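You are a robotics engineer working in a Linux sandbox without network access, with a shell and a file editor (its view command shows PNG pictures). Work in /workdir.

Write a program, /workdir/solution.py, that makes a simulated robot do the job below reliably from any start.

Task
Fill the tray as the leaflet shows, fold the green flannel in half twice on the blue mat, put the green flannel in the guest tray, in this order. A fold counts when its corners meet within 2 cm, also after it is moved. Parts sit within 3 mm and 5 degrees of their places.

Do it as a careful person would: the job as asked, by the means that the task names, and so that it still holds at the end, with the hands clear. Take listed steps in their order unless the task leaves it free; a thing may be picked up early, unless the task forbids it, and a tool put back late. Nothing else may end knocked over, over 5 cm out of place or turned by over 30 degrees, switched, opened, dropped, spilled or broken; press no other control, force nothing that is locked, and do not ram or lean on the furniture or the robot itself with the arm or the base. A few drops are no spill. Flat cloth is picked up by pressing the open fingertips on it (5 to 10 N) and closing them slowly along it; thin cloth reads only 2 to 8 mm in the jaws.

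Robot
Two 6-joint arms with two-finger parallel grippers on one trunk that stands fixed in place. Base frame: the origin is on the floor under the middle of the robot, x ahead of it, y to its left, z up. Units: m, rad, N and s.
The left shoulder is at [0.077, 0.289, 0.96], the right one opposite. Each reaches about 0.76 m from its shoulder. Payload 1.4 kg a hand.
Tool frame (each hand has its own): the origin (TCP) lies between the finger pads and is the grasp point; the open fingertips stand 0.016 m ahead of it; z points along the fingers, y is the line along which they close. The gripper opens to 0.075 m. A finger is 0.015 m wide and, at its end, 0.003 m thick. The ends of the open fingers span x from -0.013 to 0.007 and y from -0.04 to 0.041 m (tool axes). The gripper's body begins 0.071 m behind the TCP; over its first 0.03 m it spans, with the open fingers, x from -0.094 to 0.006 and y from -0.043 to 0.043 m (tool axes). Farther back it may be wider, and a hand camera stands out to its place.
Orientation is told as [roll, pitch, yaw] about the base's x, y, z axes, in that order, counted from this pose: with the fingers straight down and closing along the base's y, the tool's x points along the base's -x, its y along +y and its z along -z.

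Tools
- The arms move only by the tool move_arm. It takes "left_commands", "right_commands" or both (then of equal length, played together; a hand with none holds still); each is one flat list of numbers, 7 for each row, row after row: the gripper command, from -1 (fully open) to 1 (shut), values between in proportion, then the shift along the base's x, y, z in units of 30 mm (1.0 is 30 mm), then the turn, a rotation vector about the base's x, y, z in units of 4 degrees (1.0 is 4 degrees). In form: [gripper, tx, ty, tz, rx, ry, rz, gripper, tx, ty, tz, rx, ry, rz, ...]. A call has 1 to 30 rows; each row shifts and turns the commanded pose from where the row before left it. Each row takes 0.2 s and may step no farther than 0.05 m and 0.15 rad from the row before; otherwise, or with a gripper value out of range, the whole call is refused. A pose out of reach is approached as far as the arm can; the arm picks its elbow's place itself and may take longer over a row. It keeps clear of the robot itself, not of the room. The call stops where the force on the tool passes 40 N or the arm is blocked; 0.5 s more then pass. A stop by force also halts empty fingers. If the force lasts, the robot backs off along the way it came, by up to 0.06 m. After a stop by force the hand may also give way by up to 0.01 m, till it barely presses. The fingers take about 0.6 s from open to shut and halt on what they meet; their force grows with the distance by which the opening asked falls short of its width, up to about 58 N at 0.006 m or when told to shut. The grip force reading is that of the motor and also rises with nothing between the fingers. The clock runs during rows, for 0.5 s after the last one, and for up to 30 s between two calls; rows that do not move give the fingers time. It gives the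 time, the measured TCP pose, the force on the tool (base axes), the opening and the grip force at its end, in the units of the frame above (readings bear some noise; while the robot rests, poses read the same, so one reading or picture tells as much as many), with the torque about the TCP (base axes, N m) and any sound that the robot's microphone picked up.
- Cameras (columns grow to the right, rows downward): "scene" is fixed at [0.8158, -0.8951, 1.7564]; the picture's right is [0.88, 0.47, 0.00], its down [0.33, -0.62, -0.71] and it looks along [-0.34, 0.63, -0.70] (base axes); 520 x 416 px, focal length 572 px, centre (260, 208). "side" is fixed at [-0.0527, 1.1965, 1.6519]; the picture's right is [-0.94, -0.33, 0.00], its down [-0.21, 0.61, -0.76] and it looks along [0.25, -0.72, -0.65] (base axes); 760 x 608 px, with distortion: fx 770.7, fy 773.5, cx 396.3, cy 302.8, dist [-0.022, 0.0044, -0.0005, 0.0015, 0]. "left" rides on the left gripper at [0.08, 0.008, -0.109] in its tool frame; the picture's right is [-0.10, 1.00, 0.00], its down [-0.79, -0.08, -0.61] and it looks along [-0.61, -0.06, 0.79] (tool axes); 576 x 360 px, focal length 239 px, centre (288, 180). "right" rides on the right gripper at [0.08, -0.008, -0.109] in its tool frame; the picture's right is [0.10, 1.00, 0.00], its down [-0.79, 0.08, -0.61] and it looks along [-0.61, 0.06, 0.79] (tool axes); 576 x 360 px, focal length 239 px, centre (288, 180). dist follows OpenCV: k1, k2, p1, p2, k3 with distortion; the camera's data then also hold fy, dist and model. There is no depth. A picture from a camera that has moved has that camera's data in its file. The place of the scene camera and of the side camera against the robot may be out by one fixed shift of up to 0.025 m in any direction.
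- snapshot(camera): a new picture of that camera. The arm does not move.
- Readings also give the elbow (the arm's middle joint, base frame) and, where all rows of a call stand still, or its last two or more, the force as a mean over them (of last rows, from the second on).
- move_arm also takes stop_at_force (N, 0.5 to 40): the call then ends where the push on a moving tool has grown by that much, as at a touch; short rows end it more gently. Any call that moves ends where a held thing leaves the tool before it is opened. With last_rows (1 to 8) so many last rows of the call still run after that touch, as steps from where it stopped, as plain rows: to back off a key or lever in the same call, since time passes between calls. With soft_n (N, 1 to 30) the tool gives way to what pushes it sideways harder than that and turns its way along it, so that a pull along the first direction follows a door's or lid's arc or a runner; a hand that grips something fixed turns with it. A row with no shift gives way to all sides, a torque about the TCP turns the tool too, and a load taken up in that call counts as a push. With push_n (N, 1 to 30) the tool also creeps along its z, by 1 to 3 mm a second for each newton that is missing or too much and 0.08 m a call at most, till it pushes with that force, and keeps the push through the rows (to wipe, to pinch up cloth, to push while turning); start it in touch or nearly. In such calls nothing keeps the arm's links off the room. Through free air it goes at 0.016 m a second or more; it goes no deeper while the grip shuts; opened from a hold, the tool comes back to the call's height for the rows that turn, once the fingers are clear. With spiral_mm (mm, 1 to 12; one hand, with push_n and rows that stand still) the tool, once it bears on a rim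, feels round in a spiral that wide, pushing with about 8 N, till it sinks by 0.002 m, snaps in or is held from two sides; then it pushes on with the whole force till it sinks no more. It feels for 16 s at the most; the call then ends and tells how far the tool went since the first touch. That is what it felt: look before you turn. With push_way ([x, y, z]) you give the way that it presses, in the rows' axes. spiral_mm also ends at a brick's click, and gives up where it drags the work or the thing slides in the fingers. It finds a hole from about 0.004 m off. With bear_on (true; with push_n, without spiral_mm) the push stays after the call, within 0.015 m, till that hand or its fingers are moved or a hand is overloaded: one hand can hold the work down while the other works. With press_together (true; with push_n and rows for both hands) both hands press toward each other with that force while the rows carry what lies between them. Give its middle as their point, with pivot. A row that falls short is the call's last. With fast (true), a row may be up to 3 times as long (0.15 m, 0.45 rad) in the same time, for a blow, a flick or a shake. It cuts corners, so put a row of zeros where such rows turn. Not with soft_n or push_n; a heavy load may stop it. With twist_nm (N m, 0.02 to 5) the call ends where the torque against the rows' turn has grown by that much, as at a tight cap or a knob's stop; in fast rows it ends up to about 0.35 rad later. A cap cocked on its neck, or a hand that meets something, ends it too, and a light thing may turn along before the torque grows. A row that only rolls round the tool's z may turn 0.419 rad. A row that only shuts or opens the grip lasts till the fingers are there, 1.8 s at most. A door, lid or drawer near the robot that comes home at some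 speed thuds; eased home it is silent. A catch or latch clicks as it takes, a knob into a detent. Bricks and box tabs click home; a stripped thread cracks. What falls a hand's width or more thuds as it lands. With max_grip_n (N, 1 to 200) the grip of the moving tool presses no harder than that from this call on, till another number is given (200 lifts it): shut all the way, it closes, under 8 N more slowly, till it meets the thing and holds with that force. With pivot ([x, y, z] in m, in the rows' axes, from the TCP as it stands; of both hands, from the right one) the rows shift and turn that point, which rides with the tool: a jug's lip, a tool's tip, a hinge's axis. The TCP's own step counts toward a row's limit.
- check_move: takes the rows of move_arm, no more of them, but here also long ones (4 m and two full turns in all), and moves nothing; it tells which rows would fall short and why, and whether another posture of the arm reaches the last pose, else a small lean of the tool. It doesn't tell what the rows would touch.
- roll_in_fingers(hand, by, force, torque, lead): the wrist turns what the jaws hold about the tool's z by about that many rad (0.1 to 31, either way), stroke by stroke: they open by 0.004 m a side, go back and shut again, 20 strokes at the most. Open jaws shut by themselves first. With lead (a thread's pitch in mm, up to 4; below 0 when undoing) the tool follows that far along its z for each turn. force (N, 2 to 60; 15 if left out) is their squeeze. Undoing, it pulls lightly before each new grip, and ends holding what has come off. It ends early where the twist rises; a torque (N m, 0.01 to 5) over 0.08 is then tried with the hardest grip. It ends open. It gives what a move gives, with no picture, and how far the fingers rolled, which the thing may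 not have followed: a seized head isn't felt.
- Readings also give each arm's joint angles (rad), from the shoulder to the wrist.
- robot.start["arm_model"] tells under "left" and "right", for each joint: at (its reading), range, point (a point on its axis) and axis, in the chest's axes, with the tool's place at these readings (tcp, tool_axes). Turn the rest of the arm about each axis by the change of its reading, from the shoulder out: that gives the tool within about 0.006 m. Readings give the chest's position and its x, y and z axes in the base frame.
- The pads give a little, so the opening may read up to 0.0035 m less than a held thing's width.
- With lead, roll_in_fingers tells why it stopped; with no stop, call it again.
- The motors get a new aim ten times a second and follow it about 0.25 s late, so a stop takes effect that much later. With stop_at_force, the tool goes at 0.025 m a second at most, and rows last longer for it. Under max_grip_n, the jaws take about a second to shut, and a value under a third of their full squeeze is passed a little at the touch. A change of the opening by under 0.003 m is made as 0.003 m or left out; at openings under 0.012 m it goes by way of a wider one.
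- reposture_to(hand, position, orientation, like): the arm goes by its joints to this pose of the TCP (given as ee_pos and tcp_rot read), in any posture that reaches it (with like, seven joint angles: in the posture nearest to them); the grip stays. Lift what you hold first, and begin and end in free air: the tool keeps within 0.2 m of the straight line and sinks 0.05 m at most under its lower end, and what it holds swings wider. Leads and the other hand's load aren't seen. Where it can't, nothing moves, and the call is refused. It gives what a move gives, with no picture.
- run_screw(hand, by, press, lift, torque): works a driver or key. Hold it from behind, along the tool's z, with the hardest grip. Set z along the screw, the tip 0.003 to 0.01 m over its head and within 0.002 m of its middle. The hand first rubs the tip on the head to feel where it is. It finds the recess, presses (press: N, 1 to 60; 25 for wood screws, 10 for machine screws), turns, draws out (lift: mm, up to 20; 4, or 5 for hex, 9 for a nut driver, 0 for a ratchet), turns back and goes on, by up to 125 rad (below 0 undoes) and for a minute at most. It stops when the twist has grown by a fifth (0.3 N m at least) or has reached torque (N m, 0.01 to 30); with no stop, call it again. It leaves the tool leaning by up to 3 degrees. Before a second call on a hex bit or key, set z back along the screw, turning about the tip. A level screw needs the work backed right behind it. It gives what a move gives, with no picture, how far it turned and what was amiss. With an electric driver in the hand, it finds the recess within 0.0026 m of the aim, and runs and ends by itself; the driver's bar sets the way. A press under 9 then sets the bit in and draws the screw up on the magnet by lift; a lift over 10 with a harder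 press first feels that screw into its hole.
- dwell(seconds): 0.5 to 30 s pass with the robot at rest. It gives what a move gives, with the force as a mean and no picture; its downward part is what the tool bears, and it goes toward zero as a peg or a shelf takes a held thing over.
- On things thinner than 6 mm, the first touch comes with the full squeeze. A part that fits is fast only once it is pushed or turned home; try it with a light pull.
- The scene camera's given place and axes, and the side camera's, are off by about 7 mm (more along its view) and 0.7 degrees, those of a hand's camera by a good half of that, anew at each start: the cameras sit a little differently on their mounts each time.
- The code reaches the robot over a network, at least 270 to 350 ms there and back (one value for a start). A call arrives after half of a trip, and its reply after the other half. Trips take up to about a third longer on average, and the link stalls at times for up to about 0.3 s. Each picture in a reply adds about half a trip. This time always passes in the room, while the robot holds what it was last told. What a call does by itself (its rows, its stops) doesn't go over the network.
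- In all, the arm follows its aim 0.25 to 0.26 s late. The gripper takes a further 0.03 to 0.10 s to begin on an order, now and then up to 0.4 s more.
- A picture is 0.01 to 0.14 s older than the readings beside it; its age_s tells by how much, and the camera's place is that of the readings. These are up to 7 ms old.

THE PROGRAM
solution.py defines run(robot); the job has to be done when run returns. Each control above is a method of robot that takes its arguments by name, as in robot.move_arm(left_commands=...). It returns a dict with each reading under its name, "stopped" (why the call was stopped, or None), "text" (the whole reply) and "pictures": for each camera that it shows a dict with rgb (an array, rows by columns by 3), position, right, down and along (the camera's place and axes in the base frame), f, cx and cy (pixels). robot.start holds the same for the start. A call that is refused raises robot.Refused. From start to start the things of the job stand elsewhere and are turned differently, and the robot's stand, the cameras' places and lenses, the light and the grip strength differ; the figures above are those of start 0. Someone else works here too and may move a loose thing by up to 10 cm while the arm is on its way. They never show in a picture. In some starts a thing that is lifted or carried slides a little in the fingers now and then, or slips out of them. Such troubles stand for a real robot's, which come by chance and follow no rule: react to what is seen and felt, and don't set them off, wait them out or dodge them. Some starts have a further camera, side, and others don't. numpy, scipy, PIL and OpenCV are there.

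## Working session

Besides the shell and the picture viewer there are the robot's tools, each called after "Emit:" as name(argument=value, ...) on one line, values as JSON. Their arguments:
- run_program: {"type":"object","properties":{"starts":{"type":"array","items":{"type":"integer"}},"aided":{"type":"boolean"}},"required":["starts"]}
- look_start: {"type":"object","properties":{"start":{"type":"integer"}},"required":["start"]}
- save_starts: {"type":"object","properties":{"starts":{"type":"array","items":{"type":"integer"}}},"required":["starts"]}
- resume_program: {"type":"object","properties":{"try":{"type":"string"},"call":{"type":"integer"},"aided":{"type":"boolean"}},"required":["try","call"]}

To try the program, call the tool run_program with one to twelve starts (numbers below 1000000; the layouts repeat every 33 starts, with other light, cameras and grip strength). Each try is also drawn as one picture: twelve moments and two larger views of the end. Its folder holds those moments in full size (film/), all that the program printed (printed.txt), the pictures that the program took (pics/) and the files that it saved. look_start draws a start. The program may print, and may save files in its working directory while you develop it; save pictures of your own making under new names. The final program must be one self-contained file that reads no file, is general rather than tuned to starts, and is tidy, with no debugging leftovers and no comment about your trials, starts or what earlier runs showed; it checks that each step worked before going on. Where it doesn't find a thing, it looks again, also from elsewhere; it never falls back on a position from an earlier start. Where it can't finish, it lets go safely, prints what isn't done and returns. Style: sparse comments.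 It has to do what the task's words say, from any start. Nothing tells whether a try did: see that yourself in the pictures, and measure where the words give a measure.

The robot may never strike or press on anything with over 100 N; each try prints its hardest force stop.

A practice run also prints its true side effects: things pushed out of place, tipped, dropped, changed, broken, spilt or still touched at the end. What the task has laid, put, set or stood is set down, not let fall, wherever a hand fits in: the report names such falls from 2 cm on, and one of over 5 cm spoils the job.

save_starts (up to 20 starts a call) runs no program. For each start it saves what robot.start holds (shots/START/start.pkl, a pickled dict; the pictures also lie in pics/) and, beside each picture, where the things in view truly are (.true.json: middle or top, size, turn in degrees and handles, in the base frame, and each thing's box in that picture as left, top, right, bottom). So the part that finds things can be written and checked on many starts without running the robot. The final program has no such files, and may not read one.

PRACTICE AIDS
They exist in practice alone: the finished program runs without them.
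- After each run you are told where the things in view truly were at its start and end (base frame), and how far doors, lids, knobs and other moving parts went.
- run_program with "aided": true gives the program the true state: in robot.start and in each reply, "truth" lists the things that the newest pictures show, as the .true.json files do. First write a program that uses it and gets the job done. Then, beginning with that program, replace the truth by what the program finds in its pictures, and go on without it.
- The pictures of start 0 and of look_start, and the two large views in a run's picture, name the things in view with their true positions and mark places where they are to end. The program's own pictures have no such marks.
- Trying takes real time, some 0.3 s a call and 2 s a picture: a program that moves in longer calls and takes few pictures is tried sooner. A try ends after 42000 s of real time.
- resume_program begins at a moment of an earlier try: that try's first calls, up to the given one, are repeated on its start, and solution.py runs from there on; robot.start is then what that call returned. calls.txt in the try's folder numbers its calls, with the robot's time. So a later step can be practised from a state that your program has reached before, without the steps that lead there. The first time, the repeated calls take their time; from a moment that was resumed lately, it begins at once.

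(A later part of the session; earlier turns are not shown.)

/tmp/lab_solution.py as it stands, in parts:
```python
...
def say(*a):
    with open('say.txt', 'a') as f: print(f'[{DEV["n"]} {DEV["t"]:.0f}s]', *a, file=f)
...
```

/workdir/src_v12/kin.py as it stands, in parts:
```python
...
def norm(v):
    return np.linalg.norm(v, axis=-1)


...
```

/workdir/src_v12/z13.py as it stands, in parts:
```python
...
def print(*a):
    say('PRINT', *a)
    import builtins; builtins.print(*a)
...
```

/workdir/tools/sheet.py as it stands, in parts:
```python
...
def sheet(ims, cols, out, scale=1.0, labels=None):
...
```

```bash
cd /workdir; cat > tools/r053.py <<'EOF'
import numpy as np
D = {
200: ([[0.267,0.021,0.755],[0.269,0.019,0.771],[0.28,0.016,0.773],[0.273,0.025,0.751]], (.348,-.05,-90), [(.544,.029),(.544,-.023),(.544,-.075),(.544,-.128),(.484,-.003),(.487,-.001),(.487,-.105),(.485,-.106),(.487,-.104)], (-91,-90,-90)),
203: ([[0.372,0.111,0.751],[0.388,0.118,0.756],[0.368,0.115,0.759],[0.38,0.121,0.768]], (.448,.05,-90), [(.644,.128),(.643,.075),(.643,.023),(.643,-.027),(.584,.1),(.586,.099),(.586,-.006),(.584,-.006),(.586,-.006)], (90,90,-90)),
206: ([[0.509,0.194,0.743],[0.571,0.443,0.759],[0.436,0.538,0.743],[0.47,0.443,0.758]], (.411,.055,-94), [(.611,.121),(.607,.07),(.604,.018),(.601,-.034),(.55,.096),(.55,.097),(.544,-.009),(.543,-.008),(.545,-.009)], (87,-94,-93)),
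209: ([[0.211,0.108,0.752],[0.213,0.123,0.751],[0.215,0.124,0.761],[0.227,0.125,0.767]], (.298,.05,-90), [(.494,.129),(.493,.077),(.494,.025),(.494,-.027),(.437,.099),(.436,.099),(.437,-.005),(.436,-.005),(.437,-.006)], (89,-91,90)),
212: ([[0.282,0.069,0.751],[0.287,0.062,0.756],[0.271,0.067,0.757],[0.279,0.065,0.765]], (.348,0,-90), [(.543,.079),(.545,.027),(.544,-.025),(.545,-.077),(.486,.047),(.487,.047),(.487,-.055),(.487,-.053),(.486,-.055)], (88,-90,-91)),
215: ([[0.313,0.114,0.767],[0.318,0.125,0.773],[0.317,0.128,0.751],[0.311,0.121,0.759]], (.398,.05,-90), [(.594,.128),(.594,.077),(.594,.025),(.593,-.027),(.536,.097),(.538,.097),(.535,-.005),(.533,-.005),(.536,-.005)], (-90,-90,89)),
218: ([[0.22,0.12,0.772],[0.214,0.119,0.768],[0.209,0.121,0.757],[0.215,0.126,0.753]], (.299,.051,-90.6), [(.494,.127),(.494,.075),(.496,.022),(.495,-.028),(.438,.099),(.441,.099),(.436,-.006),(.436,-.006),(.437,-.006)], (89,89,87)),
221: ([[0.341,0.022,0.751],[0.34,0.024,0.757],[0.328,0.015,0.762],[0.343,0.021,0.772]], (.398,-.05,-90), [(.593,.027),(.595,-.024),(.593,-.075),(.595,-.127),(.535,-.002),(.537,-.002),(.535,-.105),(.535,-.104),(.535,-.105)], (-90,90,-90)),
224: ([[0.274,0.016,0.751],[0.263,0.008,0.756],[0.264,0.008,0.762],[0.267,0.005,0.77]], (.348,-.05,-90), [(.544,.029),(.543,-.024),(.544,-.075),(.543,-.127),(.486,0),(.487,0),(.486,-.105),(np.nan,np.nan),(.486,-.105)], (89,90,-90)),
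227: ([[0.326,0.065,0.764],[0.332,0.066,0.771],[0.337,0.072,0.751],[0.328,0.07,0.756]], (.398,0,-90), [(.594,.079),(.595,.027),(.595,-.025),(.594,-.077),(.536,.049),(.537,.048),(.536,-.055),(.535,-.057),(.536,-.056)], (89,-90,-90)),
230: ([[0.327,0.127,0.767],[0.315,0.12,0.751],[0.315,0.118,0.757],[0.315,0.129,0.761]], (.398,.05,-90), [(.593,.129),(.594,.076),(.594,.023),(.594,-.027),(.536,.099),(.535,.099),(.535,-.006),(.535,-.004),(.534,-.006)], (-91,90,-90)),
231: ([[0.335,0.071,0.768],[0.335,0.072,0.751],[0.323,0.07,0.756],[0.325,0.073,0.762]], (.398,0,-90), [(.593,.079),(.595,.025),(.593,-.027),(.593,-.077),(.536,.049),(.538,.049),(.535,-.055),(.536,-.055),(.536,-.055)], (88,-89,-90)),
}
seats = np.array([(.139,.078),(.139,.026),(.139,-.026),(.139,-.078),(.081,.048),(.081,.048),(.081,-.056),(.081,-.056),(.081,-.056)]) + [.057, 0]
n = lambda a: np.linalg.norm(a, axis=-1)
for s, (C, (x, y, yaw), P, turns) in D.items():
    C = np.array(C); a = np.radians(yaw + 90); R = np.array([[np.cos(a), -np.sin(a)], [np.sin(a), np.cos(a)]]); P = np.array(P)
    e = n((P - [x, y]) @ R - seats) * 1e3
    d = C[:, None] - C
    print(s, 'xy %.1f 3d %.1f' % (n(d[..., :2]).max() * 1e3, n(d).max() * 1e3), 'adjacent xy', (n(C - np.roll(C, -1, 0))[:] * 0 + n((C - np.roll(C, -1, 0))[:, :2]) * 1e3).round(0), 'parts', e.round(1), 'soap-dish %.1f' % (n(P[5] - P[4]) * 1e3), [round((t - yaw + 90) % 180 - 90) for t in turns])
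EOF
python tools/r053.py
```

```text
200 xy 13.9 3d 24.8 adjacent xy [ 3. 11. 11.  7.] parts [1.  1.  1.  0.  2.2 1.4 1.4 1.  2.2] soap-dish 3.6 [-1, 0, 0]
203 xy 20.2 3d 21.3 adjacent xy [17. 20. 13. 13.] parts [0.  1.4 1.4 1.4 2.8 1.  0.  2.  0. ] soap-dish 2.2 [0, 0, 0]
206 xy 351.7 3d 351.7 adjacent xy [257. 165. 101. 252.] parts [2.1 3.  2.7 2.5 3.4 4.2 1.7 3.  1.5] soap-dish 1.0 [1, 0, 1]
209 xy 23.3 3d 27.7 adjacent xy [15.  2. 12. 23.] parts [1.  1.4 1.  1.  1.4 1.  1.4 1.  1. ] soap-dish 1.0 [-1, -1, 0]
212 xy 16.8 3d 16.8 adjacent xy [ 9. 17.  8.  5.] parts [1.4 1.4 1.  1.4 1.  1.4 1.4 3.2 1. ] soap-dish 1.0 [-2, 0, -1]
215 xy 14.6 3d 22.2 adjacent xy [12.  3.  9.  7.] parts [0.  1.  1.  1.4 1.  2.2 1.4 3.2 1. ] soap-dish 2.0 [0, 0, -1]
218 xy 11.0 3d 20.5 adjacent xy [6. 5. 8. 8.] parts [1.8 1.3 1.6 1.3 1.5 3.8 0.6 0.6 0.7] soap-dish 3.0 [0, 0, -2]
221 xy 16.2 3d 21.1 adjacent xy [ 2. 15. 16.  2.] parts [1.4 1.  1.4 1.4 1.  1.  1.4 2.2 1.4] soap-dish 2.0 [0, 0, 0]
224 xy 13.6 3d 23.0 adjacent xy [14.  1.  4. 13.] parts [1.  1.  1.  1.4 2.  2.2 1.  nan 1. ] soap-dish 1.0 [-1, 0, 0]
227 xy 13.0 3d 21.5 adjacent xy [6. 8. 9. 5.] parts [1.  1.4 1.4 1.  1.  1.  1.  1.4 0. ] soap-dish 1.4 [-1, 0, 0]
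230 xy 15.0 3d 21.2 adjacent xy [14.  2. 11. 12.] parts [1.4 0.  1.  1.  1.  1.4 1.  2.2 2. ] soap-dish 1.0 [-1, 0, 0]
231 xy 12.2 3d 17.0 adjacent xy [ 1. 12.  4. 10.] parts [1.4 1.4 1.4 1.4 1.  2.2 1.4 1.  1. ] soap-dish 2.0 [-2, 1, 0]
```

View /workdir/runs/053_start206/film.png

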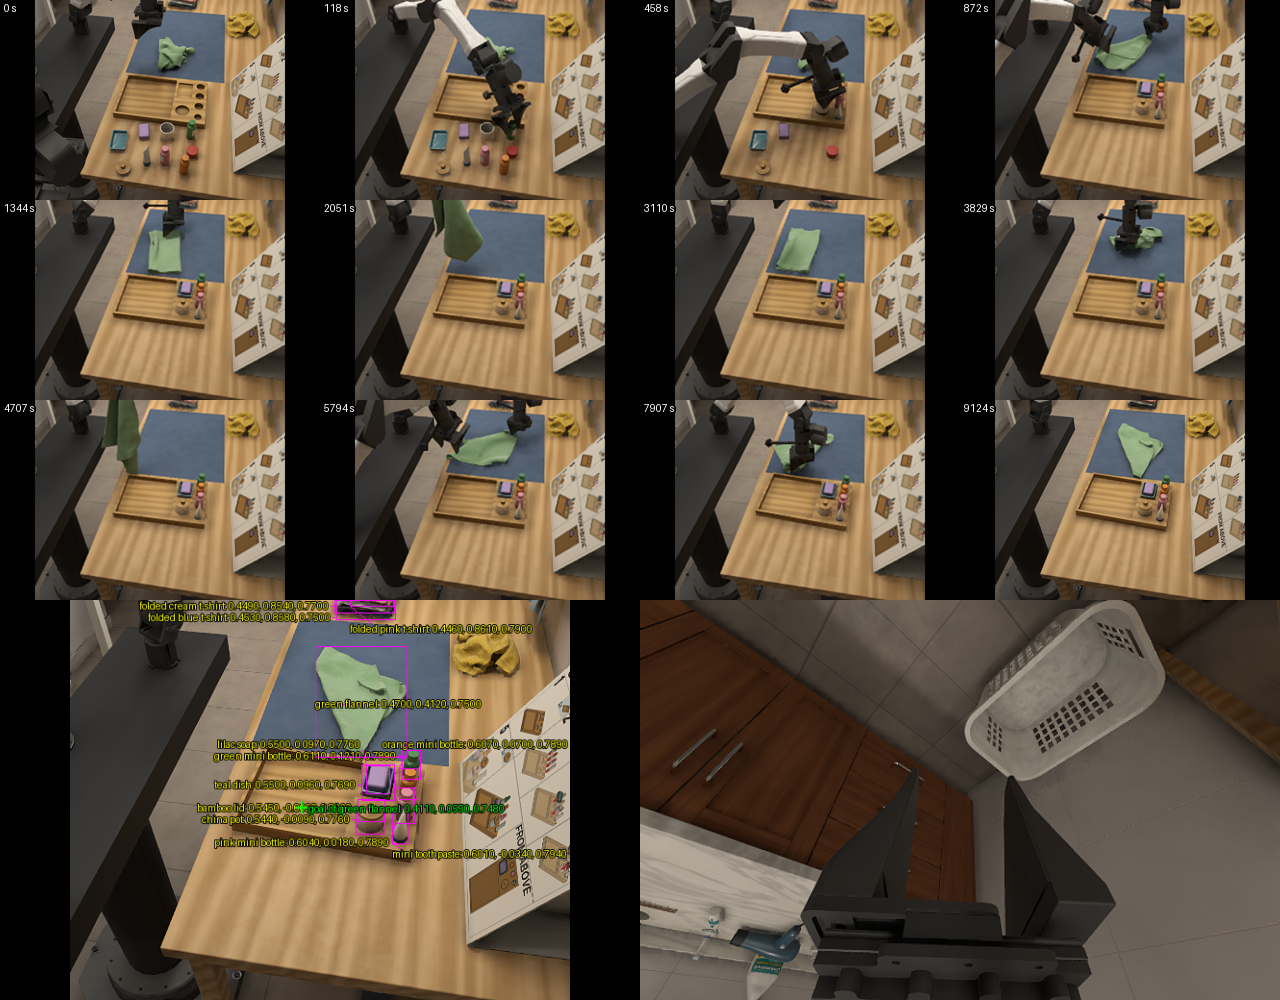

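```bash
cd /workdir; for s in 203 209; do ls runs/053_start$s/pics | tail -12 | tr '\n' ' '; echo; done; cat runs/053_start209/pics/$(ls runs/053_start209/pics | grep json | tail -1); cat tools/sheet.py | head -30; ls runs/053_start206/pics | wc -l
```

```text
973_left.json 973_left.png 977_right.json 977_right.png 980_right.json 980_right.png 982_right.json 982_right.png 984_right.json 984_right.png 987_right.json 987_right.png 
967_left.json 967_left.png 972_right.json 972_right.png 973_left.json 973_left.png 982_left.json 982_left.png 984_left.json 984_left.png 986_left.json 986_left.png 
{"position": [0.2122, 0.3689, 1.1242], "right": [0.1259, 0.992, -0.0055], "down": [0.7971, -0.0979, 0.5959], "along": [0.5906, -0.0795, -0.803], "f": 239.3, "cx": 288.0, "cy": 180.0, "age_s": 0.038}import sys, pickle, numpy as np, cv2
def sheet(ims, cols, out, scale=1.0, labels=None):
    ims=[cv2.resize(i,None,fx=scale,fy=scale,interpolation=cv2.INTER_CUBIC if scale>1 else cv2.INTER_AREA) if scale!=1 else i.copy() for i in ims]
    h=max(i.shape[0] for i in ims); w=max(i.shape[1] for i in ims)
    rows=(len(ims)+cols-1)//cols
    S=np.zeros((rows*h,cols*w,3),np.uint8)
    for k,i in enumerate(ims):
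        if i.ndim==2: i=np.dstack([i]*3)
        i=np.ascontiguousarray(i)
        if labels is not None: cv2.putText(i,str(labels[k]),(4,16),cv2.FONT_HERSHEY_SIMPLEX,0.55,(255,255,0),2)
        S[k//cols*h:k//cols*h+i.shape[0],k%cols*w:k%cols*w+i.shape[1]]=i
    cv2.imwrite(out,S[...,::-1])
def load(s): return pickle.load(open(f'/workdir/shots/{s}/start.pkl','rb'))
def load(s):
    d=pickle.load(open(f'/workdir/shots/{s}/start.pkl','rb'))
    d.update(d['pictures']); return d
import json,glob
def truth(s):
    T={}
    for f in glob.glob(f'/workdir/shots/{s}/pics/*.true.json'):
        for t in json.load(open(f))['things']:
            n=t['name']+('_top' if 'top' in t and t['name']=='guest tray' else '')
            T.setdefault(n,t)
    return T
970
```

```bash
cd /workdir/tools; cat > u1.py <<'EOF'
import sys, glob, cv2, numpy as np
from sheet import sheet
def pics(run, s):
    fs = sorted(glob.glob(f'/workdir/runs/{run}_start{s}/pics/*.png'), key=lambda f: int(f.split('/')[-1].split('_')[0]))
    return fs
if __name__ == '__main__':
    ims, labs = [], []
    for s in sys.argv[3:]:
        for f in pics(sys.argv[1], s)[-int(sys.argv[2]):]:
            im = cv2.imread(f)[..., ::-1]; ims.append(cv2.resize(im, (576, 360))); labs.append(s + ' ' + f.split('/')[-1])
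    sheet(ims, 3, '/workdir/v/a.png', 1, labs); print(labs)
EOF
python u1.py 053 6 203 209; tail -14 ../runs/053_start209/calls.txt
```

```text
['203 1024_left.png', '203 1026_left.png', '203 1028_left.png', '203 1030_left.png', '203 1032_left.png', '203 1034_left.png', '209 1080_left.png', '209 1082_left.png', '209 1084_left.png', '209 1086_left.png', '209 1088_left.png', '209 1090_left.png']
1009 2311.1 s move_arm
1010 2311.4 s snapshot
1011 2315.2 s move_arm
1012 2315.5 s snapshot
1013 2318.4 s move_arm
1014 2318.7 s snapshot
1015 2322.0 s move_arm
1016 2322.4 s snapshot
1017 2325.6 s move_arm
1018 2325.9 s snapshot
1019 2329.0 s move_arm
1020 2329.3 s snapshot
1021 2333.8 s move_arm
1022 2335.1 s move_arm
```

View /workdir/v/a.png

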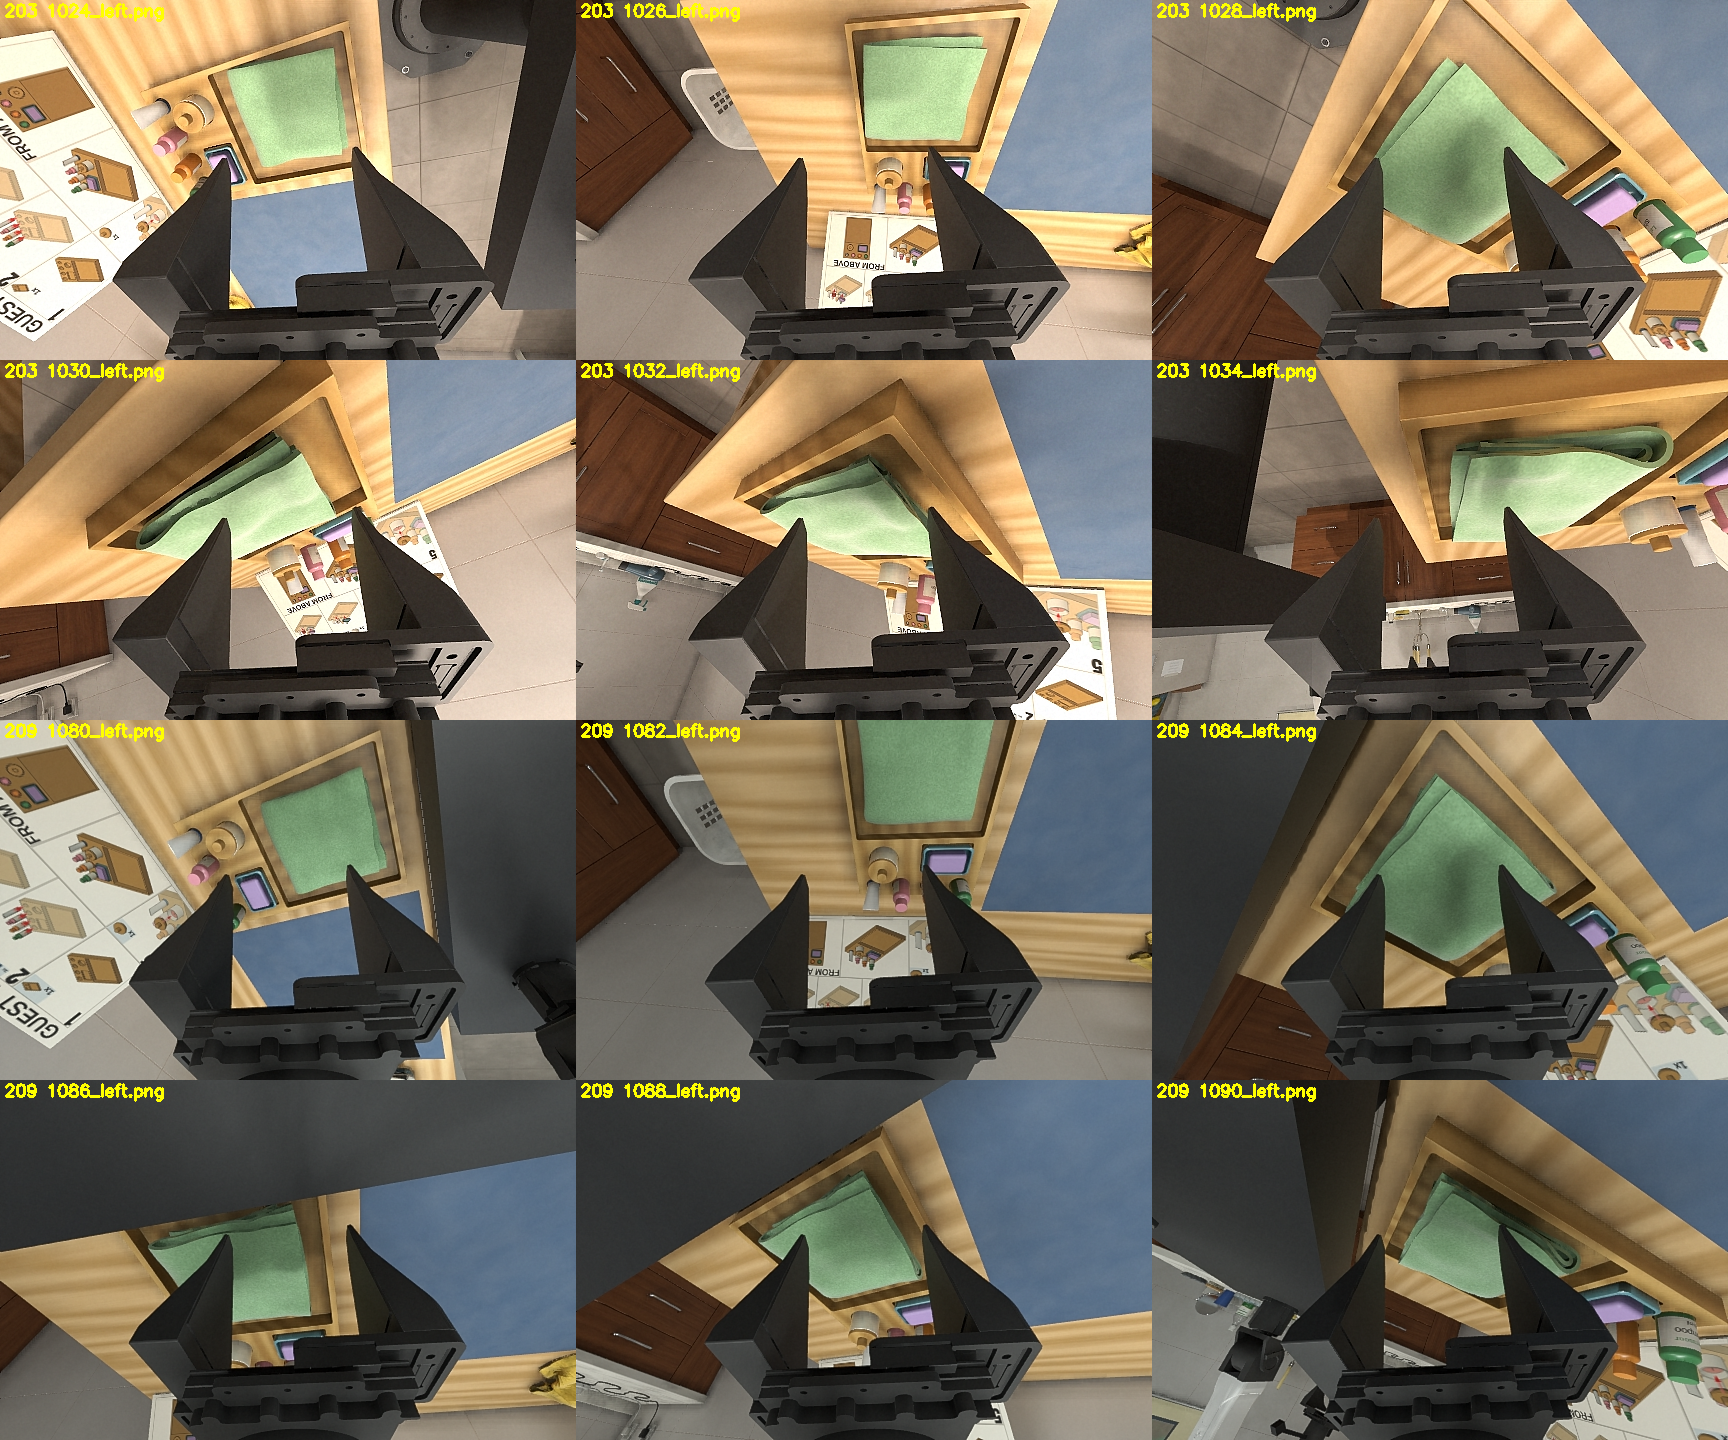

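Emit:
save_starts(starts=[200,203,206,209,212,215,218,221,224,227,230,231])

```text
shots/200: start.pkl, pics/000_scene.true.json, pics/000_right.true.json, pics/000_left.true.json, pics/000_side.true.json
shots/203: start.pkl, pics/000_scene.true.json, pics/000_right.true.json, pics/000_left.true.json, pics/000_side.true.json
shots/206: start.pkl, pics/000_scene.true.json, pics/000_right.true.json, pics/000_left.true.json, pics/000_side.true.json
shots/209: start.pkl, pics/000_scene.true.json, pics/000_right.true.json, pics/000_left.true.json, pics/000_side.true.json
shots/212: start.pkl, pics/000_scene.true.json, pics/000_right.true.json, pics/000_left.true.json, pics/000_side.true.json
shots/215: start.pkl, pics/000_scene.true.json, pics/000_right.true.json, pics/000_left.true.json, pics/000_side.true.json
shots/218: start.pkl, pics/000_scene.true.json, pics/000_right.true.json, pics/000_left.true.json, pics/000_side.true.json
shots/221: start.pkl, pics/000_scene.true.json, pics/000_right.true.json, pics/000_left.true.json, pics/000_side.true.json
shots/224: start.pkl, pics/000_scene.true.json, pics/000_right.true.json, pics/000_left.true.json, pics/000_side.true.json
shots/227: start.pkl, pics/000_scene.true.json, pics/000_right.true.json, pics/000_left.true.json, pics/000_side.true.json
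shots/230: start.pkl, pics/000_scene.true.json, pics/000_right.true.json, pics/000_left.true.json, pics/000_side.true.json
shots/231: start.pkl, pics/000_scene.true.json, pics/000_right.true.json, pics/000_left.true.json, pics/000_side.true.json
```

```bash
cd /workdir; cat src/z13.py src/q0.py; cat tools/env.py; grep -h "near taken" runs/052_start17*/say.txt | head -5 | cut -c1-200; tail -3 runs/052_start170/say.txt | cut -c1-700
```

```text
_bearings = get_bearings
def get_bearings(rig):
    for t in rig.robot.start.get('truth') or []:
        if t['name'] == 'blue mat': DEV['tray'] = np.array(t.get('top', t.get('centre'))) - [0.025, 0.425, 0]
    _bearings(rig)
    DEV.setdefault('tray', at(rig.world.tray[:2], 0))
    say('world', rig.world.tray, rig.world.mat, DEV.get('tray'))
def layer_ids():
    held = [a for a in DEV['log'] if a[0] == 'down'][-1]
    T, T2 = (norm(held[2] - tip_of(held[3][h][0])).argmin() for h in ('right', 'left'))
    return [(2 * T - T2) % 4, T, (2 * T2 - T) % 4, T2]
def tray_state(rig):
    t = true_of('guest tray')
    return t and mm(np.array(t['centre'])[:2] - DEV['tray'][:2]) + '%.1f' % t['yaw']
_note = note
def note(tag, f, *a):
    try:
        if tag == 'TROUBLE' or tag == 'trouble' and len(a) > 1 and not isinstance(a[1], Trouble):
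            say('WHERE', ' '.join('%s:%d' % (t.name, t.lineno) for t in traceback.extract_tb(a[-1].__traceback__)[1:8]), repr(a[-1]))
            a = a[:-1] + (repr(a[-1]),)
        if tag != 'judged': return _note(tag, f, *a)
        rig, (q, views, draws, plain) = f.rig, a; bay = f.in_bay(q.mean(0)); gaps = norm(draws[:, :, None] - draws[:, None]).max((1, 2)); m = np.median(draws, 0)
        centre = carry(flat_pose(rig.world.tray), at(BAY, 0))[:2] if bay else np.maximum(f.station + [0.1, 0.12], [0.4, 0])
        kind = 'F2' if DEV.get('last') == 'down2' else 'bay' if bay else 'mat'
        out = ['STATE', kind, plain, 'P%.2f est %s' % ((gaps < MEET).mean(), mm(float(np.median(gaps)))), mm(m[[1, 3, 2]] - m[0])]
        if flannel():
            ids = layer_ids(); c = corners(rig)[ids]
            out += ['true', mm(norm(c[:, None, :2] - c[:, :2]).max()), mm(c[1:, :2] - c[0, :2]), 'z' + mm(c[:, 2] - TABLE)]
            say('peek', 'BAY' if bay else 'F2', *[v.n for v in views], 'ids', *ids)
            _note('state', f, 'F2' if kind == 'F2' else 'HOP ' + kind, q, ids)
        say(*out, 'quad', mm(q - centre), 'v', len(views), 'tray', tray_state(rig))
    except Exception:
        say('NOTE FAILED', traceback.format_exc())
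    finally:
        if tag in ('down2', 'over bay'): DEV['last'] = tag
def print(*a):
    say('PRINT', *a)
    import builtins; builtins.print(*a)
_job = run
def run(robot):
    _job(robot)
TIME_LIMIT = 5000

TN = dict(zip(['green bottle','orange bottle','pink bottle','toothpaste','dish','soap','pot','candle','lid'],['green mini bottle','orange mini bottle','pink mini bottle','mini toothpaste','teal dish','lilac soap','china pot','red votive candle','bamboo lid']))
def tenth(a): return '(' + ','.join('%.1f' % (x * 1000) for x in a[:3]) + ('|' + ','.join('%.1f' % np.degrees(x) for x in a[3:]) if len(a) > 3 else '') + ')'
def error_of(rig, part, pose):
    t = true_of(TN[part.name])
    if not t: return '?'
    tray = true_of('guest tray'); DEV['tray_now'] = tray or DEV.get('tray_now')
    m = DEV['tray_now']['centre'] if DEV['tray_now'] else DEV['tray']
    c = rz(rig.world.tray[2]) @ (np.array(t['centre']) - at(m, 0)) + at(rig.world.tray, 0)
    out = 'err' + mm(carry(pose, part.shape.middle) - c)
    if not part.shape.is_round: out += '%.0f' % np.degrees(wrap(bearing(pose[1][:, 0]) - np.radians(t['yaw']) - rig.world.tray[2], np.pi))
    return out + (' tilt%s/%.0f' % (t['tilt'], np.degrees(tilt_of(pose))) if t.get('tilt') or tilt_of(pose) > .02 else '') + (' at' + mm(np.array(t['centre']) - at(m, TABLE + part.shape.height / 2)) if DEV.pop('at', 0) else '')
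def show(f, part, a):
    if isinstance(a, Fit): return 'm%.2f c%.2f s%.1f ' % (a.met, a.colour, a.seen) + error_of(f.rig, part, a.pose)
    if isinstance(a, list): return '[' + '; '.join('%.2f ' % b.met + tenth(gap(b.pose, part.pose)) for b in a) + ']'
    if isinstance(a, Move): return '%s grip%d lean%.1f merit%.2f %s' % (a.arm.hand, part.grips.index(a.grip), a.lean, a.merit, 'seat' if a.seats else 'stop')
    if isinstance(a, np.ndarray): return tenth(a)
    return '%.1f' % (a * 1000) if isinstance(a, float) else str(a)
cloth_note = note
def note(tag, f, *a):
    if not isinstance(f, Filler): return cloth_note(tag, f, *a)
    if tag == 'refit' and a[1].seen == 0: return
    if tag == 'check': DEV['at'] = 1
    if tag == 'next': save_rig(f.rig, (DEV['tray'], f))
    say(tag, a[0].name, *[show(f, a[0], b) for b in a[1:]])
import sys; sys.path[:0]=['/workdir/tools']
from sheet import *
def use(*names):
    g=sys._getframe(1).f_globals
    for n in names: exec(compile(open(f'/workdir/src/{n}.py').read(),f'/workdir/src/{n}.py','exec'),g)
np.set_printoptions(precision=4,suppress=True,linewidth=170)
def ortho(v,x0,x1,y0,y1,z,res,img=None):
    xs=np.arange(x1,x0,-res); ys=np.arange(y1,y0,-res)
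    P=np.stack(np.broadcast_arrays(xs[:,None],ys[None],z),-1)
    uv=v.project(P).astype(np.float32)
    return cv2.remap(v.rgb if img is None else img,uv,None,cv2.INTER_CUBIC)
[780 1620s] near taken | T ((533,199,9),(607,482,22),(349,490,27),(386,181,11)) open 0.73 | l 2 (0,9,12) w6.4 | r 3 (4,-11,-0) w5.2
[1097 2442s] near taken | T ((341,249,17),(546,200,28),(572,500,22),(404,542,24)) open 0.74 | l 3 (6,6,10) w5.5 | r 0 (2,-19,-4) w6.7
[1567 3740s] near taken | T ((528,191,9),(343,207,13),(351,496,34),(553,501,9)) open 0.79 | l 2 (4,3,15) w5.2 | r 1 (0,6,-1) w2.9
[1991 4898s] near taken | T ((555,498,13),(356,502,24),(366,214,6),(566,194,20)) open 0.76 | l 1 (4,11,10) w6.4 | r 2 (2,6,-4) w4.3
[781 1804s] near taken | T ((583,487,12),(314,503,11),(343,195,23),(506,207,21)) open 0.72 | l 1 (-6,7,-3) w6.5 | r 2 (-3,-11,12) w3.9
[2077 5124s] STATE bay plain d4.0 z3.6 s153 P0.98 est 15 ((0,0),(8,-9),(-8,-9)) true 13 ((0,-8),(6,-9),(-7,-11)) z(11,16,38,21) quad ((-101,67),(-73,-90),(87,-67),(60,83)) v 4 tray (5,4)-93.0
[2079 5130s] PRINT Not done: the flannel's corners may be over 2 cm apart.
[2079 5130s] cpu 235.259301167
```

```bash
cd /workdir; cat > tools/u2.py <<'EOF'
import re, glob, numpy as np
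for d in sorted(glob.glob('/workdir/runs/05[12]_start*') + glob.glob('/workdir/runs/049_start*')):
    T = open(d + '/say.txt').read()
    near = [[float(x) for x in re.findall(r' w(\d+\.\d)', l)] for l in T.splitlines() if 'near taken' in l]
    near = [n for n in near if len(n) == 2]
    ct = [float(re.findall(r'\| r [^|]* w(\d+\.\d)', l)[0]) for l in T.splitlines() if 'corner taken' in l and '| r ' in l]
    pk = [float(re.findall(r'\| l [^|]* w(\d+\.\d)', l)[0]) for l in T.splitlines() if '] picked' in l and '| l ' in l]
    print(d[14:], 'L', [n[0] for n in near], 'R', [n[1] for n in near], 'corner med %.1f' % np.median(ct or [0]), 'pick', np.percentile(pk or [0], [10, 50]).round(1), len(pk), 'dbl', T.count('doubled') // 2, 'nofree', T.count('PRINT Flannel: no corner'))
EOF
python tools/u2.py | cut -c1-230; head -c 600 shots/206/pics/000_scene.true.json
```

```text
049_start100 L [4.7, 4.0, 6.1] R [4.4, 6.1, 4.6] corner med 6.3 pick [3.2 6.3] 21 dbl 0 nofree 0
049_start101 L [4.2, 2.7] R [6.1, 4.6] corner med 4.2 pick [3.2 4.2] 18 dbl 0 nofree 0
049_start104 L [4.9, 7.0, 6.1, 6.1] R [4.6, 5.5, 3.8, 2.0] corner med 5.2 pick [3.7 6.4] 19 dbl 0 nofree 0
049_start107 L [3.8, 4.0] R [6.1, 3.8] corner med 4.7 pick [3.2 5.8] 16 dbl 0 nofree 0
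049_start108 L [5.6, 4.3] R [6.1, 5.1] corner med 6.2 pick [2.7 6.8] 11 dbl 0 nofree 0
049_start111 L [5.9, 5.6, 5.9, 5.6] R [5.9, 6.4, 5.9, 6.2] corner med 4.2 pick [4.2 6.1] 14 dbl 0 nofree 0
049_start114 L [3.8, 3.8, 6.1, 4.0] R [6.6, 4.4, 6.8, 4.7] corner med 4.4 pick [3.1 6. ] 23 dbl 0 nofree 0
049_start115 L [6.5] R [3.5] corner med 6.0 pick [4.2 7.4] 26 dbl 0 nofree 0
049_start130 L [5.4] R [5.0] corner med 7.2 pick [3.4 6.8] 25 dbl 0 nofree 0
049_start73 L [4.1] R [4.1] corner med 4.8 pick [3.1 5.9] 15 dbl 0 nofree 0
049_start77 L [6.2, 6.2] R [5.4, 4.3] corner med 6.2 pick [4.8 5.9] 7 dbl 0 nofree 0
049_start93 L [6.3] R [4.6] corner med 4.6 pick [4.  4.4] 5 dbl 0 nofree 0
051_start135 L [6.1] R [3.8] corner med 6.8 pick [4.5 5.5] 2 dbl 0 nofree 0
051_start138 L [2.9] R [5.0] corner med 4.7 pick [4.9 5.8] 2 dbl 0 nofree 0
051_start142 L [4.2, 6.2] R [6.4, 4.5] corner med 6.4 pick [4.8 6.6] 8 dbl 0 nofree 0
051_start146 L [5.8] R [3.6] corner med 4.7 pick [3.5 4.8] 2 dbl 0 nofree 0
051_start149 L [3.4, 4.9] R [4.2, 4.2] corner med 4.0 pick [3.3 3.8] 9 dbl 0 nofree 0
051_start151 L [6.6] R [3.7] corner med 6.4 pick [4.6 5.6] 2 dbl 0 nofree 0
051_start153 L [6.0, 4.6, 4.4] R [5.5, 3.9, 4.4] corner med 4.1 pick [3.5 4.2] 8 dbl 0 nofree 0
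051_start155 L [5.9, 3.9, 3.9] R [4.5, 3.9, 3.6] corner med 5.3 pick [3.8 4. ] 10 dbl 0 nofree 0
051_start157 L [5.7, 6.5, 3.5] R [5.4, 5.7, 3.5] corner med 4.9 pick [5.1 8.4] 19 dbl 0 nofree 1
051_start160 L [4.1] R [3.6] corner med 7.8 pick [5.3 7. ] 10 dbl 0 nofree 1
051_start162 L [7.0, 6.6, 3.8, 2.8, 5.6] R [5.9, 7.7, 5.9, 5.3, 3.5] corner med 5.8 pick [3.2 6.3] 19 dbl 1 nofree 0
051_start164 L [4.9] R [5.2] corner med 3.8 pick [3.8 3.9] 2 dbl 0 nofree 0
052_start165 L [3.6] R [5.0] corner med 4.8 pick [4.5 5.9] 2 dbl 0 nofree 0
052_start166 L [4.5, 5.6] R [5.3, 3.4] corner med 4.6 pick [3.6 4.4] 4 dbl 0 nofree 0
052_start169 L [5.0, 3.8] R [4.0, 3.7] corner med 5.0 pick [2.9 4.2] 11 dbl 0 nofree 0
052_start170 L [6.4, 5.5, 5.2, 6.4] R [5.2, 6.7, 2.9, 4.3] corner med 3.8 pick [3.8 6.7] 43 dbl 0 nofree 0
052_start173 L [6.5] R [3.9] corner med 3.9 pick [2.7 3.4] 12 dbl 0 nofree 0
052_start176 L [4.9] R [2.1] corner med 6.8 pick [5.1 5.8] 2 dbl 0 nofree 0
052_start177 L [3.8] R [5.5] corner med 5.3 pick [4.7 5.8] 4 dbl 0 nofree 0
052_start180 L [] R [] corner med 0.0 pick [0. 0.] 0 dbl 0 nofree 0
052_start183 L [4.9, 3.8, 3.8] R [4.9, 4.0, 3.8] corner med 4.3 pick [3.5 4.7] 8 dbl 0 nofree 0
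052_start185 L [3.8, 6.1, 5.1, 3.8, 5.1, 5.1, 3.8, 5.4, 3.8] R [4.8, 3.8, 4.2, 3.5, 4.2, 3.8, 3.8, 4.2, 4.5] corner med 4.9 pick [3.  4.6] 26 dbl 0 nofree 0
052_start192 L [4.6, 6.3, 5.6, 6.6, 7.3, 4.6, 6.3] R [3.5, 5.9, 3.5, 5.3, 5.9, 6.3, 5.3] corner med 5.9 pick [4.1 6.6] 20 dbl 1 nofree 0
052_start196 L [4.1, 5.8, 6.1] R [6.1, 4.1, 5.8] corner med 5.8 pick [3.2 4.6] 6 dbl 0 nofree 0
{"time_s": 0.0, "things": [{"name": "green mini bottle", "centre": [0.576, -0.099, 0.781], "size": [0.03, 0.03, 0.082], "yaw": 129.0, "tilt": 0, "foot_top_z": [0.74, 0.822], "box": [314, 249, 336, 292]}, {"name": "orange mini bottle", "centre": [0.567, -0.234, 0.781], "size": [0.03, 0.03, 0.082], "yaw": 175.0, "tilt": 0, "foot_top_z": [0.74, 0.822], "box": [300, 321, 323, 365]}, {"name": "pink mini bottle", "centre": [0.504, -0.212, 0.781], "size": [0.03, 0.03, 0.082], "yaw": -125.0, "tilt": 0, "foot_top_z": [0.74, 0.822], "box": [260, 302, 281, 346]}, {"name": "mini toothpaste", "centre": [0.
```

```bash
cd /workdir; ls -la runs/052_start170 | head -30; cat src/dev.py src/z0.py | cut -c1-260
```

```text
total 172004
drwxr-xr-x   4 agent agent      4096 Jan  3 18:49 .
drwxr-xr-x 277 agent agent     12288 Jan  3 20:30 ..
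-rw-r--r--   1 agent agent     46119 Jan  1  1970 calls.txt
drwxr-xr-x   2 agent agent      4096 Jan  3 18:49 film
-rw-r--r--   1 agent agent   1360250 Jan  1  1970 film.png
-rw-r--r--   1 agent agent    120243 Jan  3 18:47 notes.pkl
drwxr-xr-x   2 agent agent     36864 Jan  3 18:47 pics
-rw-r--r--   1 agent agent        56 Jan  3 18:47 printed.txt
-rw-r--r--   1 agent agent    535373 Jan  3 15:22 rig_119.pkl
-rw-r--r--   1 agent agent    622968 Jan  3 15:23 rig_175.pkl
-rw-r--r--   1 agent agent    836775 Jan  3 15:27 rig_320.pkl
-rw-r--r--   1 agent agent   1056297 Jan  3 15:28 rig_377.pkl
-rw-r--r--   1 agent agent    419791 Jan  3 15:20 rig_41.pkl
-rw-r--r--   1 agent agent   1155868 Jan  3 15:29 rig_420.pkl
-rw-r--r--   1 agent agent   1204505 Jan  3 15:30 rig_464.pkl
-rw-r--r--   1 agent agent   1287449 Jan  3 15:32 rig_515.pkl
-rw-r--r--   1 agent agent    468699 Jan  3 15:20 rig_76.pkl
-rw-r--r--   1 agent agent     55606 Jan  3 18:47 say.txt
-rw-r--r--   1 agent agent    206691 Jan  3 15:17 solution.py
-rw-r--r--   1 agent agent 166643953 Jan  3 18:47 views.pkl


# ---- development hooks
import pickle, time, traceback, atexit
np.set_printoptions(precision=4, suppress=True, linewidth=170)
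LOG = []
def say(*a):
    with open('say.txt', 'a') as f: f.write(' '.join(map(str, (f'[{DEV["n"]} {DEV["t"]:.0f}s]',) + a)) + '\n')
DEV = dict(n=0, t=0.0, truth=None, views=0)
_call, _picture, _place = Rig.call, Rig.picture, Rig.place_view
def call_(self, control, **kw):
    r = _call(self, control, **kw); DEV['n'] += 1; DEV['t'] = r['t']; DEV['text'] = r['text']
    if r['stopped'] or 'out of reach' in r['text']:
        say('STOP', r['stopped'], [l for l in r['text'].split('\n') if 'reach' in l or 'sound' in l or 'heard' in l], {h: tip_of(a.pose).round(3) for h, a in self.arms.items() if a.grip > .9})
    return r
class Spy:
    def __init__(s, robot): s.r = robot; s.start = robot.start; s.Refused = robot.Refused; DEV['truth'] = robot.start.get('truth')
    def __getattr__(s, n): return getattr(s.r, n)
    def snapshot(s, camera):
        r = s.r.snapshot(camera=camera); DEV['n'] += 1; DEV['truth'] = r.get('truth'); return r
def picture_(self, camera):
    v = _picture(self, camera); v.n = DEV['n']; v.truth = DEV['truth']; v.camera = camera
    if camera not in self.arms: keep(v)
    return v
def keep(v):
    d = {k: w for k, w in v.__dict__.items() if k not in ('colour', 'light', 'blue', 'rgb', 'free', 'hues', 'maps')}
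    d['png'] = cv2.imencode('.png', v.rgb)[1]
    with open('views.pkl', 'ab') as f: pickle.dump(d, f)
def place_(self, v):
    _place(self, v); v.world = (self.world.tray.copy(), self.world.mat.copy()); v.cast = np.median(self.casts[v.camera], 0) if self.casts.get(v.camera) else np.zeros(2); keep(v); return v
Rig.call, Rig.picture, Rig.place_view = call_, picture_, place_
def true_of(name):
    return next((t for t in DEV['truth'] or [] if t['name'] == name and 'centre' in t), None)
_run = run
def run(robot):
    t = time.process_time()
    try: _run(Spy(robot))
    except Exception:
        say(traceback.format_exc())
    say('cpu', time.process_time() - t)

def rebuild(name): return object.__new__(globals()[name])
class Saver(pickle.Pickler):
    def persistent_id(s, o):
        if isinstance(o, type) and globals().get(o.__name__) is o and o.__module__ == Rig.__module__: return o.__name__
        for n in ('TUBE', 'DISH', 'SOAP', 'POT', 'CANDLE', 'LID'):
            if o is globals().get(n, s): return n
        if isinstance(o, Spy): return 'robot'
def save_rig(rig, extra=None):
    with open(f'rig_{DEV["n"]}.pkl', 'wb') as f: Saver(f).dump((rig, extra, DEV['n']))
def load_rig(robot, path):
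    u = type('U', (pickle.Unpickler,), {'persistent_load': lambda s, n: robot if n == 'robot' else globals()[n]})(open(path, 'rb'))
    rig, extra, DEV['n'] = u.load()
    return rig, extra
def mine(rig, p):
    """true point -> my frame"""
    t = DEV['tray']
    return np.asarray(p, float) + at(rig.world.tray[:2] - t[:2], 0)

def flannel(): return true_of('green flannel')
def tell(tag=''):
    t = flannel()
    say(tag, t and {k: t[k] for k in ('centre', 'own_corners', 'top_z', 'lies_open') if k in t})
def begin(robot):
    rig = Rig(robot)
    for t in robot.start.get('truth') or []:
        if t['name'] == 'blue mat': DEV['tray'] = np.array(t.get('top', t.get('centre'))) - [0.025, 0.425, 0]
    rig.first = get_bearings(rig); rig.first = None
    say('world', rig.world.tray, rig.world.mat, DEV.get('tray'))
    return rig
def corners(rig): return np.array([mine(rig, c) for c in flannel()['own_corners']])
def mm(a):
    if isinstance(a, (list, tuple)): return '[' + ' '.join(mm(b) for b in a) + ']'
    if isinstance(a, np.ndarray): return '(' + ','.join(mm(b) for b in a) + ')'
    return '%.0f' % (a * 1000) if isinstance(a, float) else str(a)
def note(tag, f, *a):
    rig = f.rig
    if 'taken' in tag or 'picked' in tag or tag in ('down', 'down2', 'over bay', 'reopening', 'stretched'): rig.picture('scene')
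    out = [tag] + [mm(b) for b in a]
    if flannel():
        c = corners(rig); out += ['| T', mm(c - [0, 0, TABLE]), 'open', flannel().get('lies_open')]
        DEV.setdefault('log', []).append((tag, a, c, {h: (arm.pose, arm.opening) for h, arm in rig.arms.items()}))
        pickle.dump(DEV['log'], open('notes.pkl', 'wb'))
        for arm in rig.arms.values():
            if arm.grip > .9 and arm.opening > .0005:
                d = c - tip_of(arm.pose); k = norm(d).argmin(); out += ['|', arm.hand[0], k, mm(d[k]), 'w%.1f' % (arm.opening * 1000)]
    say(*out)
def spread_of(rig):
    c = corners(rig)[:, :2]
    return mm(np.array([norm(c[i] - c[j]) for i, j in ((0, 1), (1, 2), (2, 3), (3, 0), (0, 2), (1, 3))]))
def resume(robot, path):
    rig, DEV['tray'] = load_rig(robot, '/workdir/runs/' + path)
    return rig
```

```bash
cd /workdir/tools; cat > u3.py <<'EOF'
from u1 import *
import json
def timeline(run, s):
    calls = [l.split() for l in open(f'/workdir/runs/{run}_start{s}/calls.txt')]
    snaps = [(int(c[0]), float(c[1])) for c in calls if c[3] == 'snapshot']
    fs = [f for f in pics(run, s) if not f.split('/')[-1].startswith('000')]
    assert len(fs) == len(snaps), (len(fs), len(snaps))
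    return [(n, t, f.split('_')[-1][:-4], f) for (n, t), f in zip(snaps, fs)]
if __name__ == '__main__':
    for s in sys.argv[1:]:
        try: T = timeline('053', s)
        except AssertionError as e: print(s, e); continue
        ev = []
        for a, b in zip(T, T[1:]):
            if b[0] == a[0] + 1 and a[1] > 600 and a[2] != b[2]: ev.append(('N' if a[2] == 'left' else 'L') + '%.0f' % a[1])
        print(s, *ev)
EOF
python u3.py 200 203 206 209 212 215 218 221 224 227 230 231; ls ../runs/053_start206/pics | head -20 | tr '\n' ' '; grep -c snapshot ../runs/053_start206/calls.txt
```

```text
200 N1038 L1079 N1454 L1496 N1910 L1961
203 N1388 L1419 N1841 L1868
206 N1256 L1293 L1308 N1752 L1785 N2183 N2256 N2970 N3044 L3080 N4070 L4107 L4110 L4125 L4128 N6046 L6083 L6087 L6102 L6105 N6979 L7011 L7014 L7029 L7033
209 N1223 L1259 N1976 L2012 L2026
212 N1109 L1156 N2002 L2035
215 N1209 L1255 N1973 L2015 N2757 L2807
218 N969 L1002 N1481 L1513 N3047 L3078 N3521 L3550 N4370 L4408 N4774 L4802 N5285 L5321
221 N1336 L1367 N2059 L2091 N3007 L3048
224 N1004 L1041 N1626 L1654
227 N1185 L1216 N1946 L1980 L1983 L1998 N2054 L2086 N2855 L2893 N3978 L4006 N4642 L4678 N5074 L5107 N5979 L6019 L6033 N6086 L6119 L6134 N6698 L6734
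230 N1116 L1146 N2416 L2448 N2855 L2884 N3536 L3565 N3998 L4031
231 N1080 L1112
000_left.json 000_left.png 000_right.json 000_right.png 000_scene.json 000_scene.png 000_side.json 000_side.png 006_scene.json 006_scene.png 007_side.json 007_side.png 010_left.json 010_left.png 012_left.json 012_left.png 015_left.json 015_left.png 017_left.json 017_left.png 481
```

```bash
cd /workdir/tools; cat > u4.py <<'EOF'
from u3 import *
# u4.py start cols scale lo-hi lo-hi ...
T = timeline('053', sys.argv[1]); ims, labs = [], []
for r in sys.argv[4:]:
    cam = r[0] if r[0] in 'lr' else None
    lo, hi = map(float, r.lstrip('lr').split('-'))
    for n, t, c, f in T:
        if lo <= t <= hi and cam in (None, c[0]): ims.append(cv2.resize(cv2.imread(f)[..., ::-1], (576, 360))); labs.append('%s %.0f' % (c[0], t))
sheet(ims, int(sys.argv[2]), '/workdir/v/a.png', float(sys.argv[3]), labs); print(len(ims))
EOF
python u4.py 206 5 .62 2160-2184 2235-2257 2945-2971 4050-4129 6082-6106 7010-7034
```

```text
33
```

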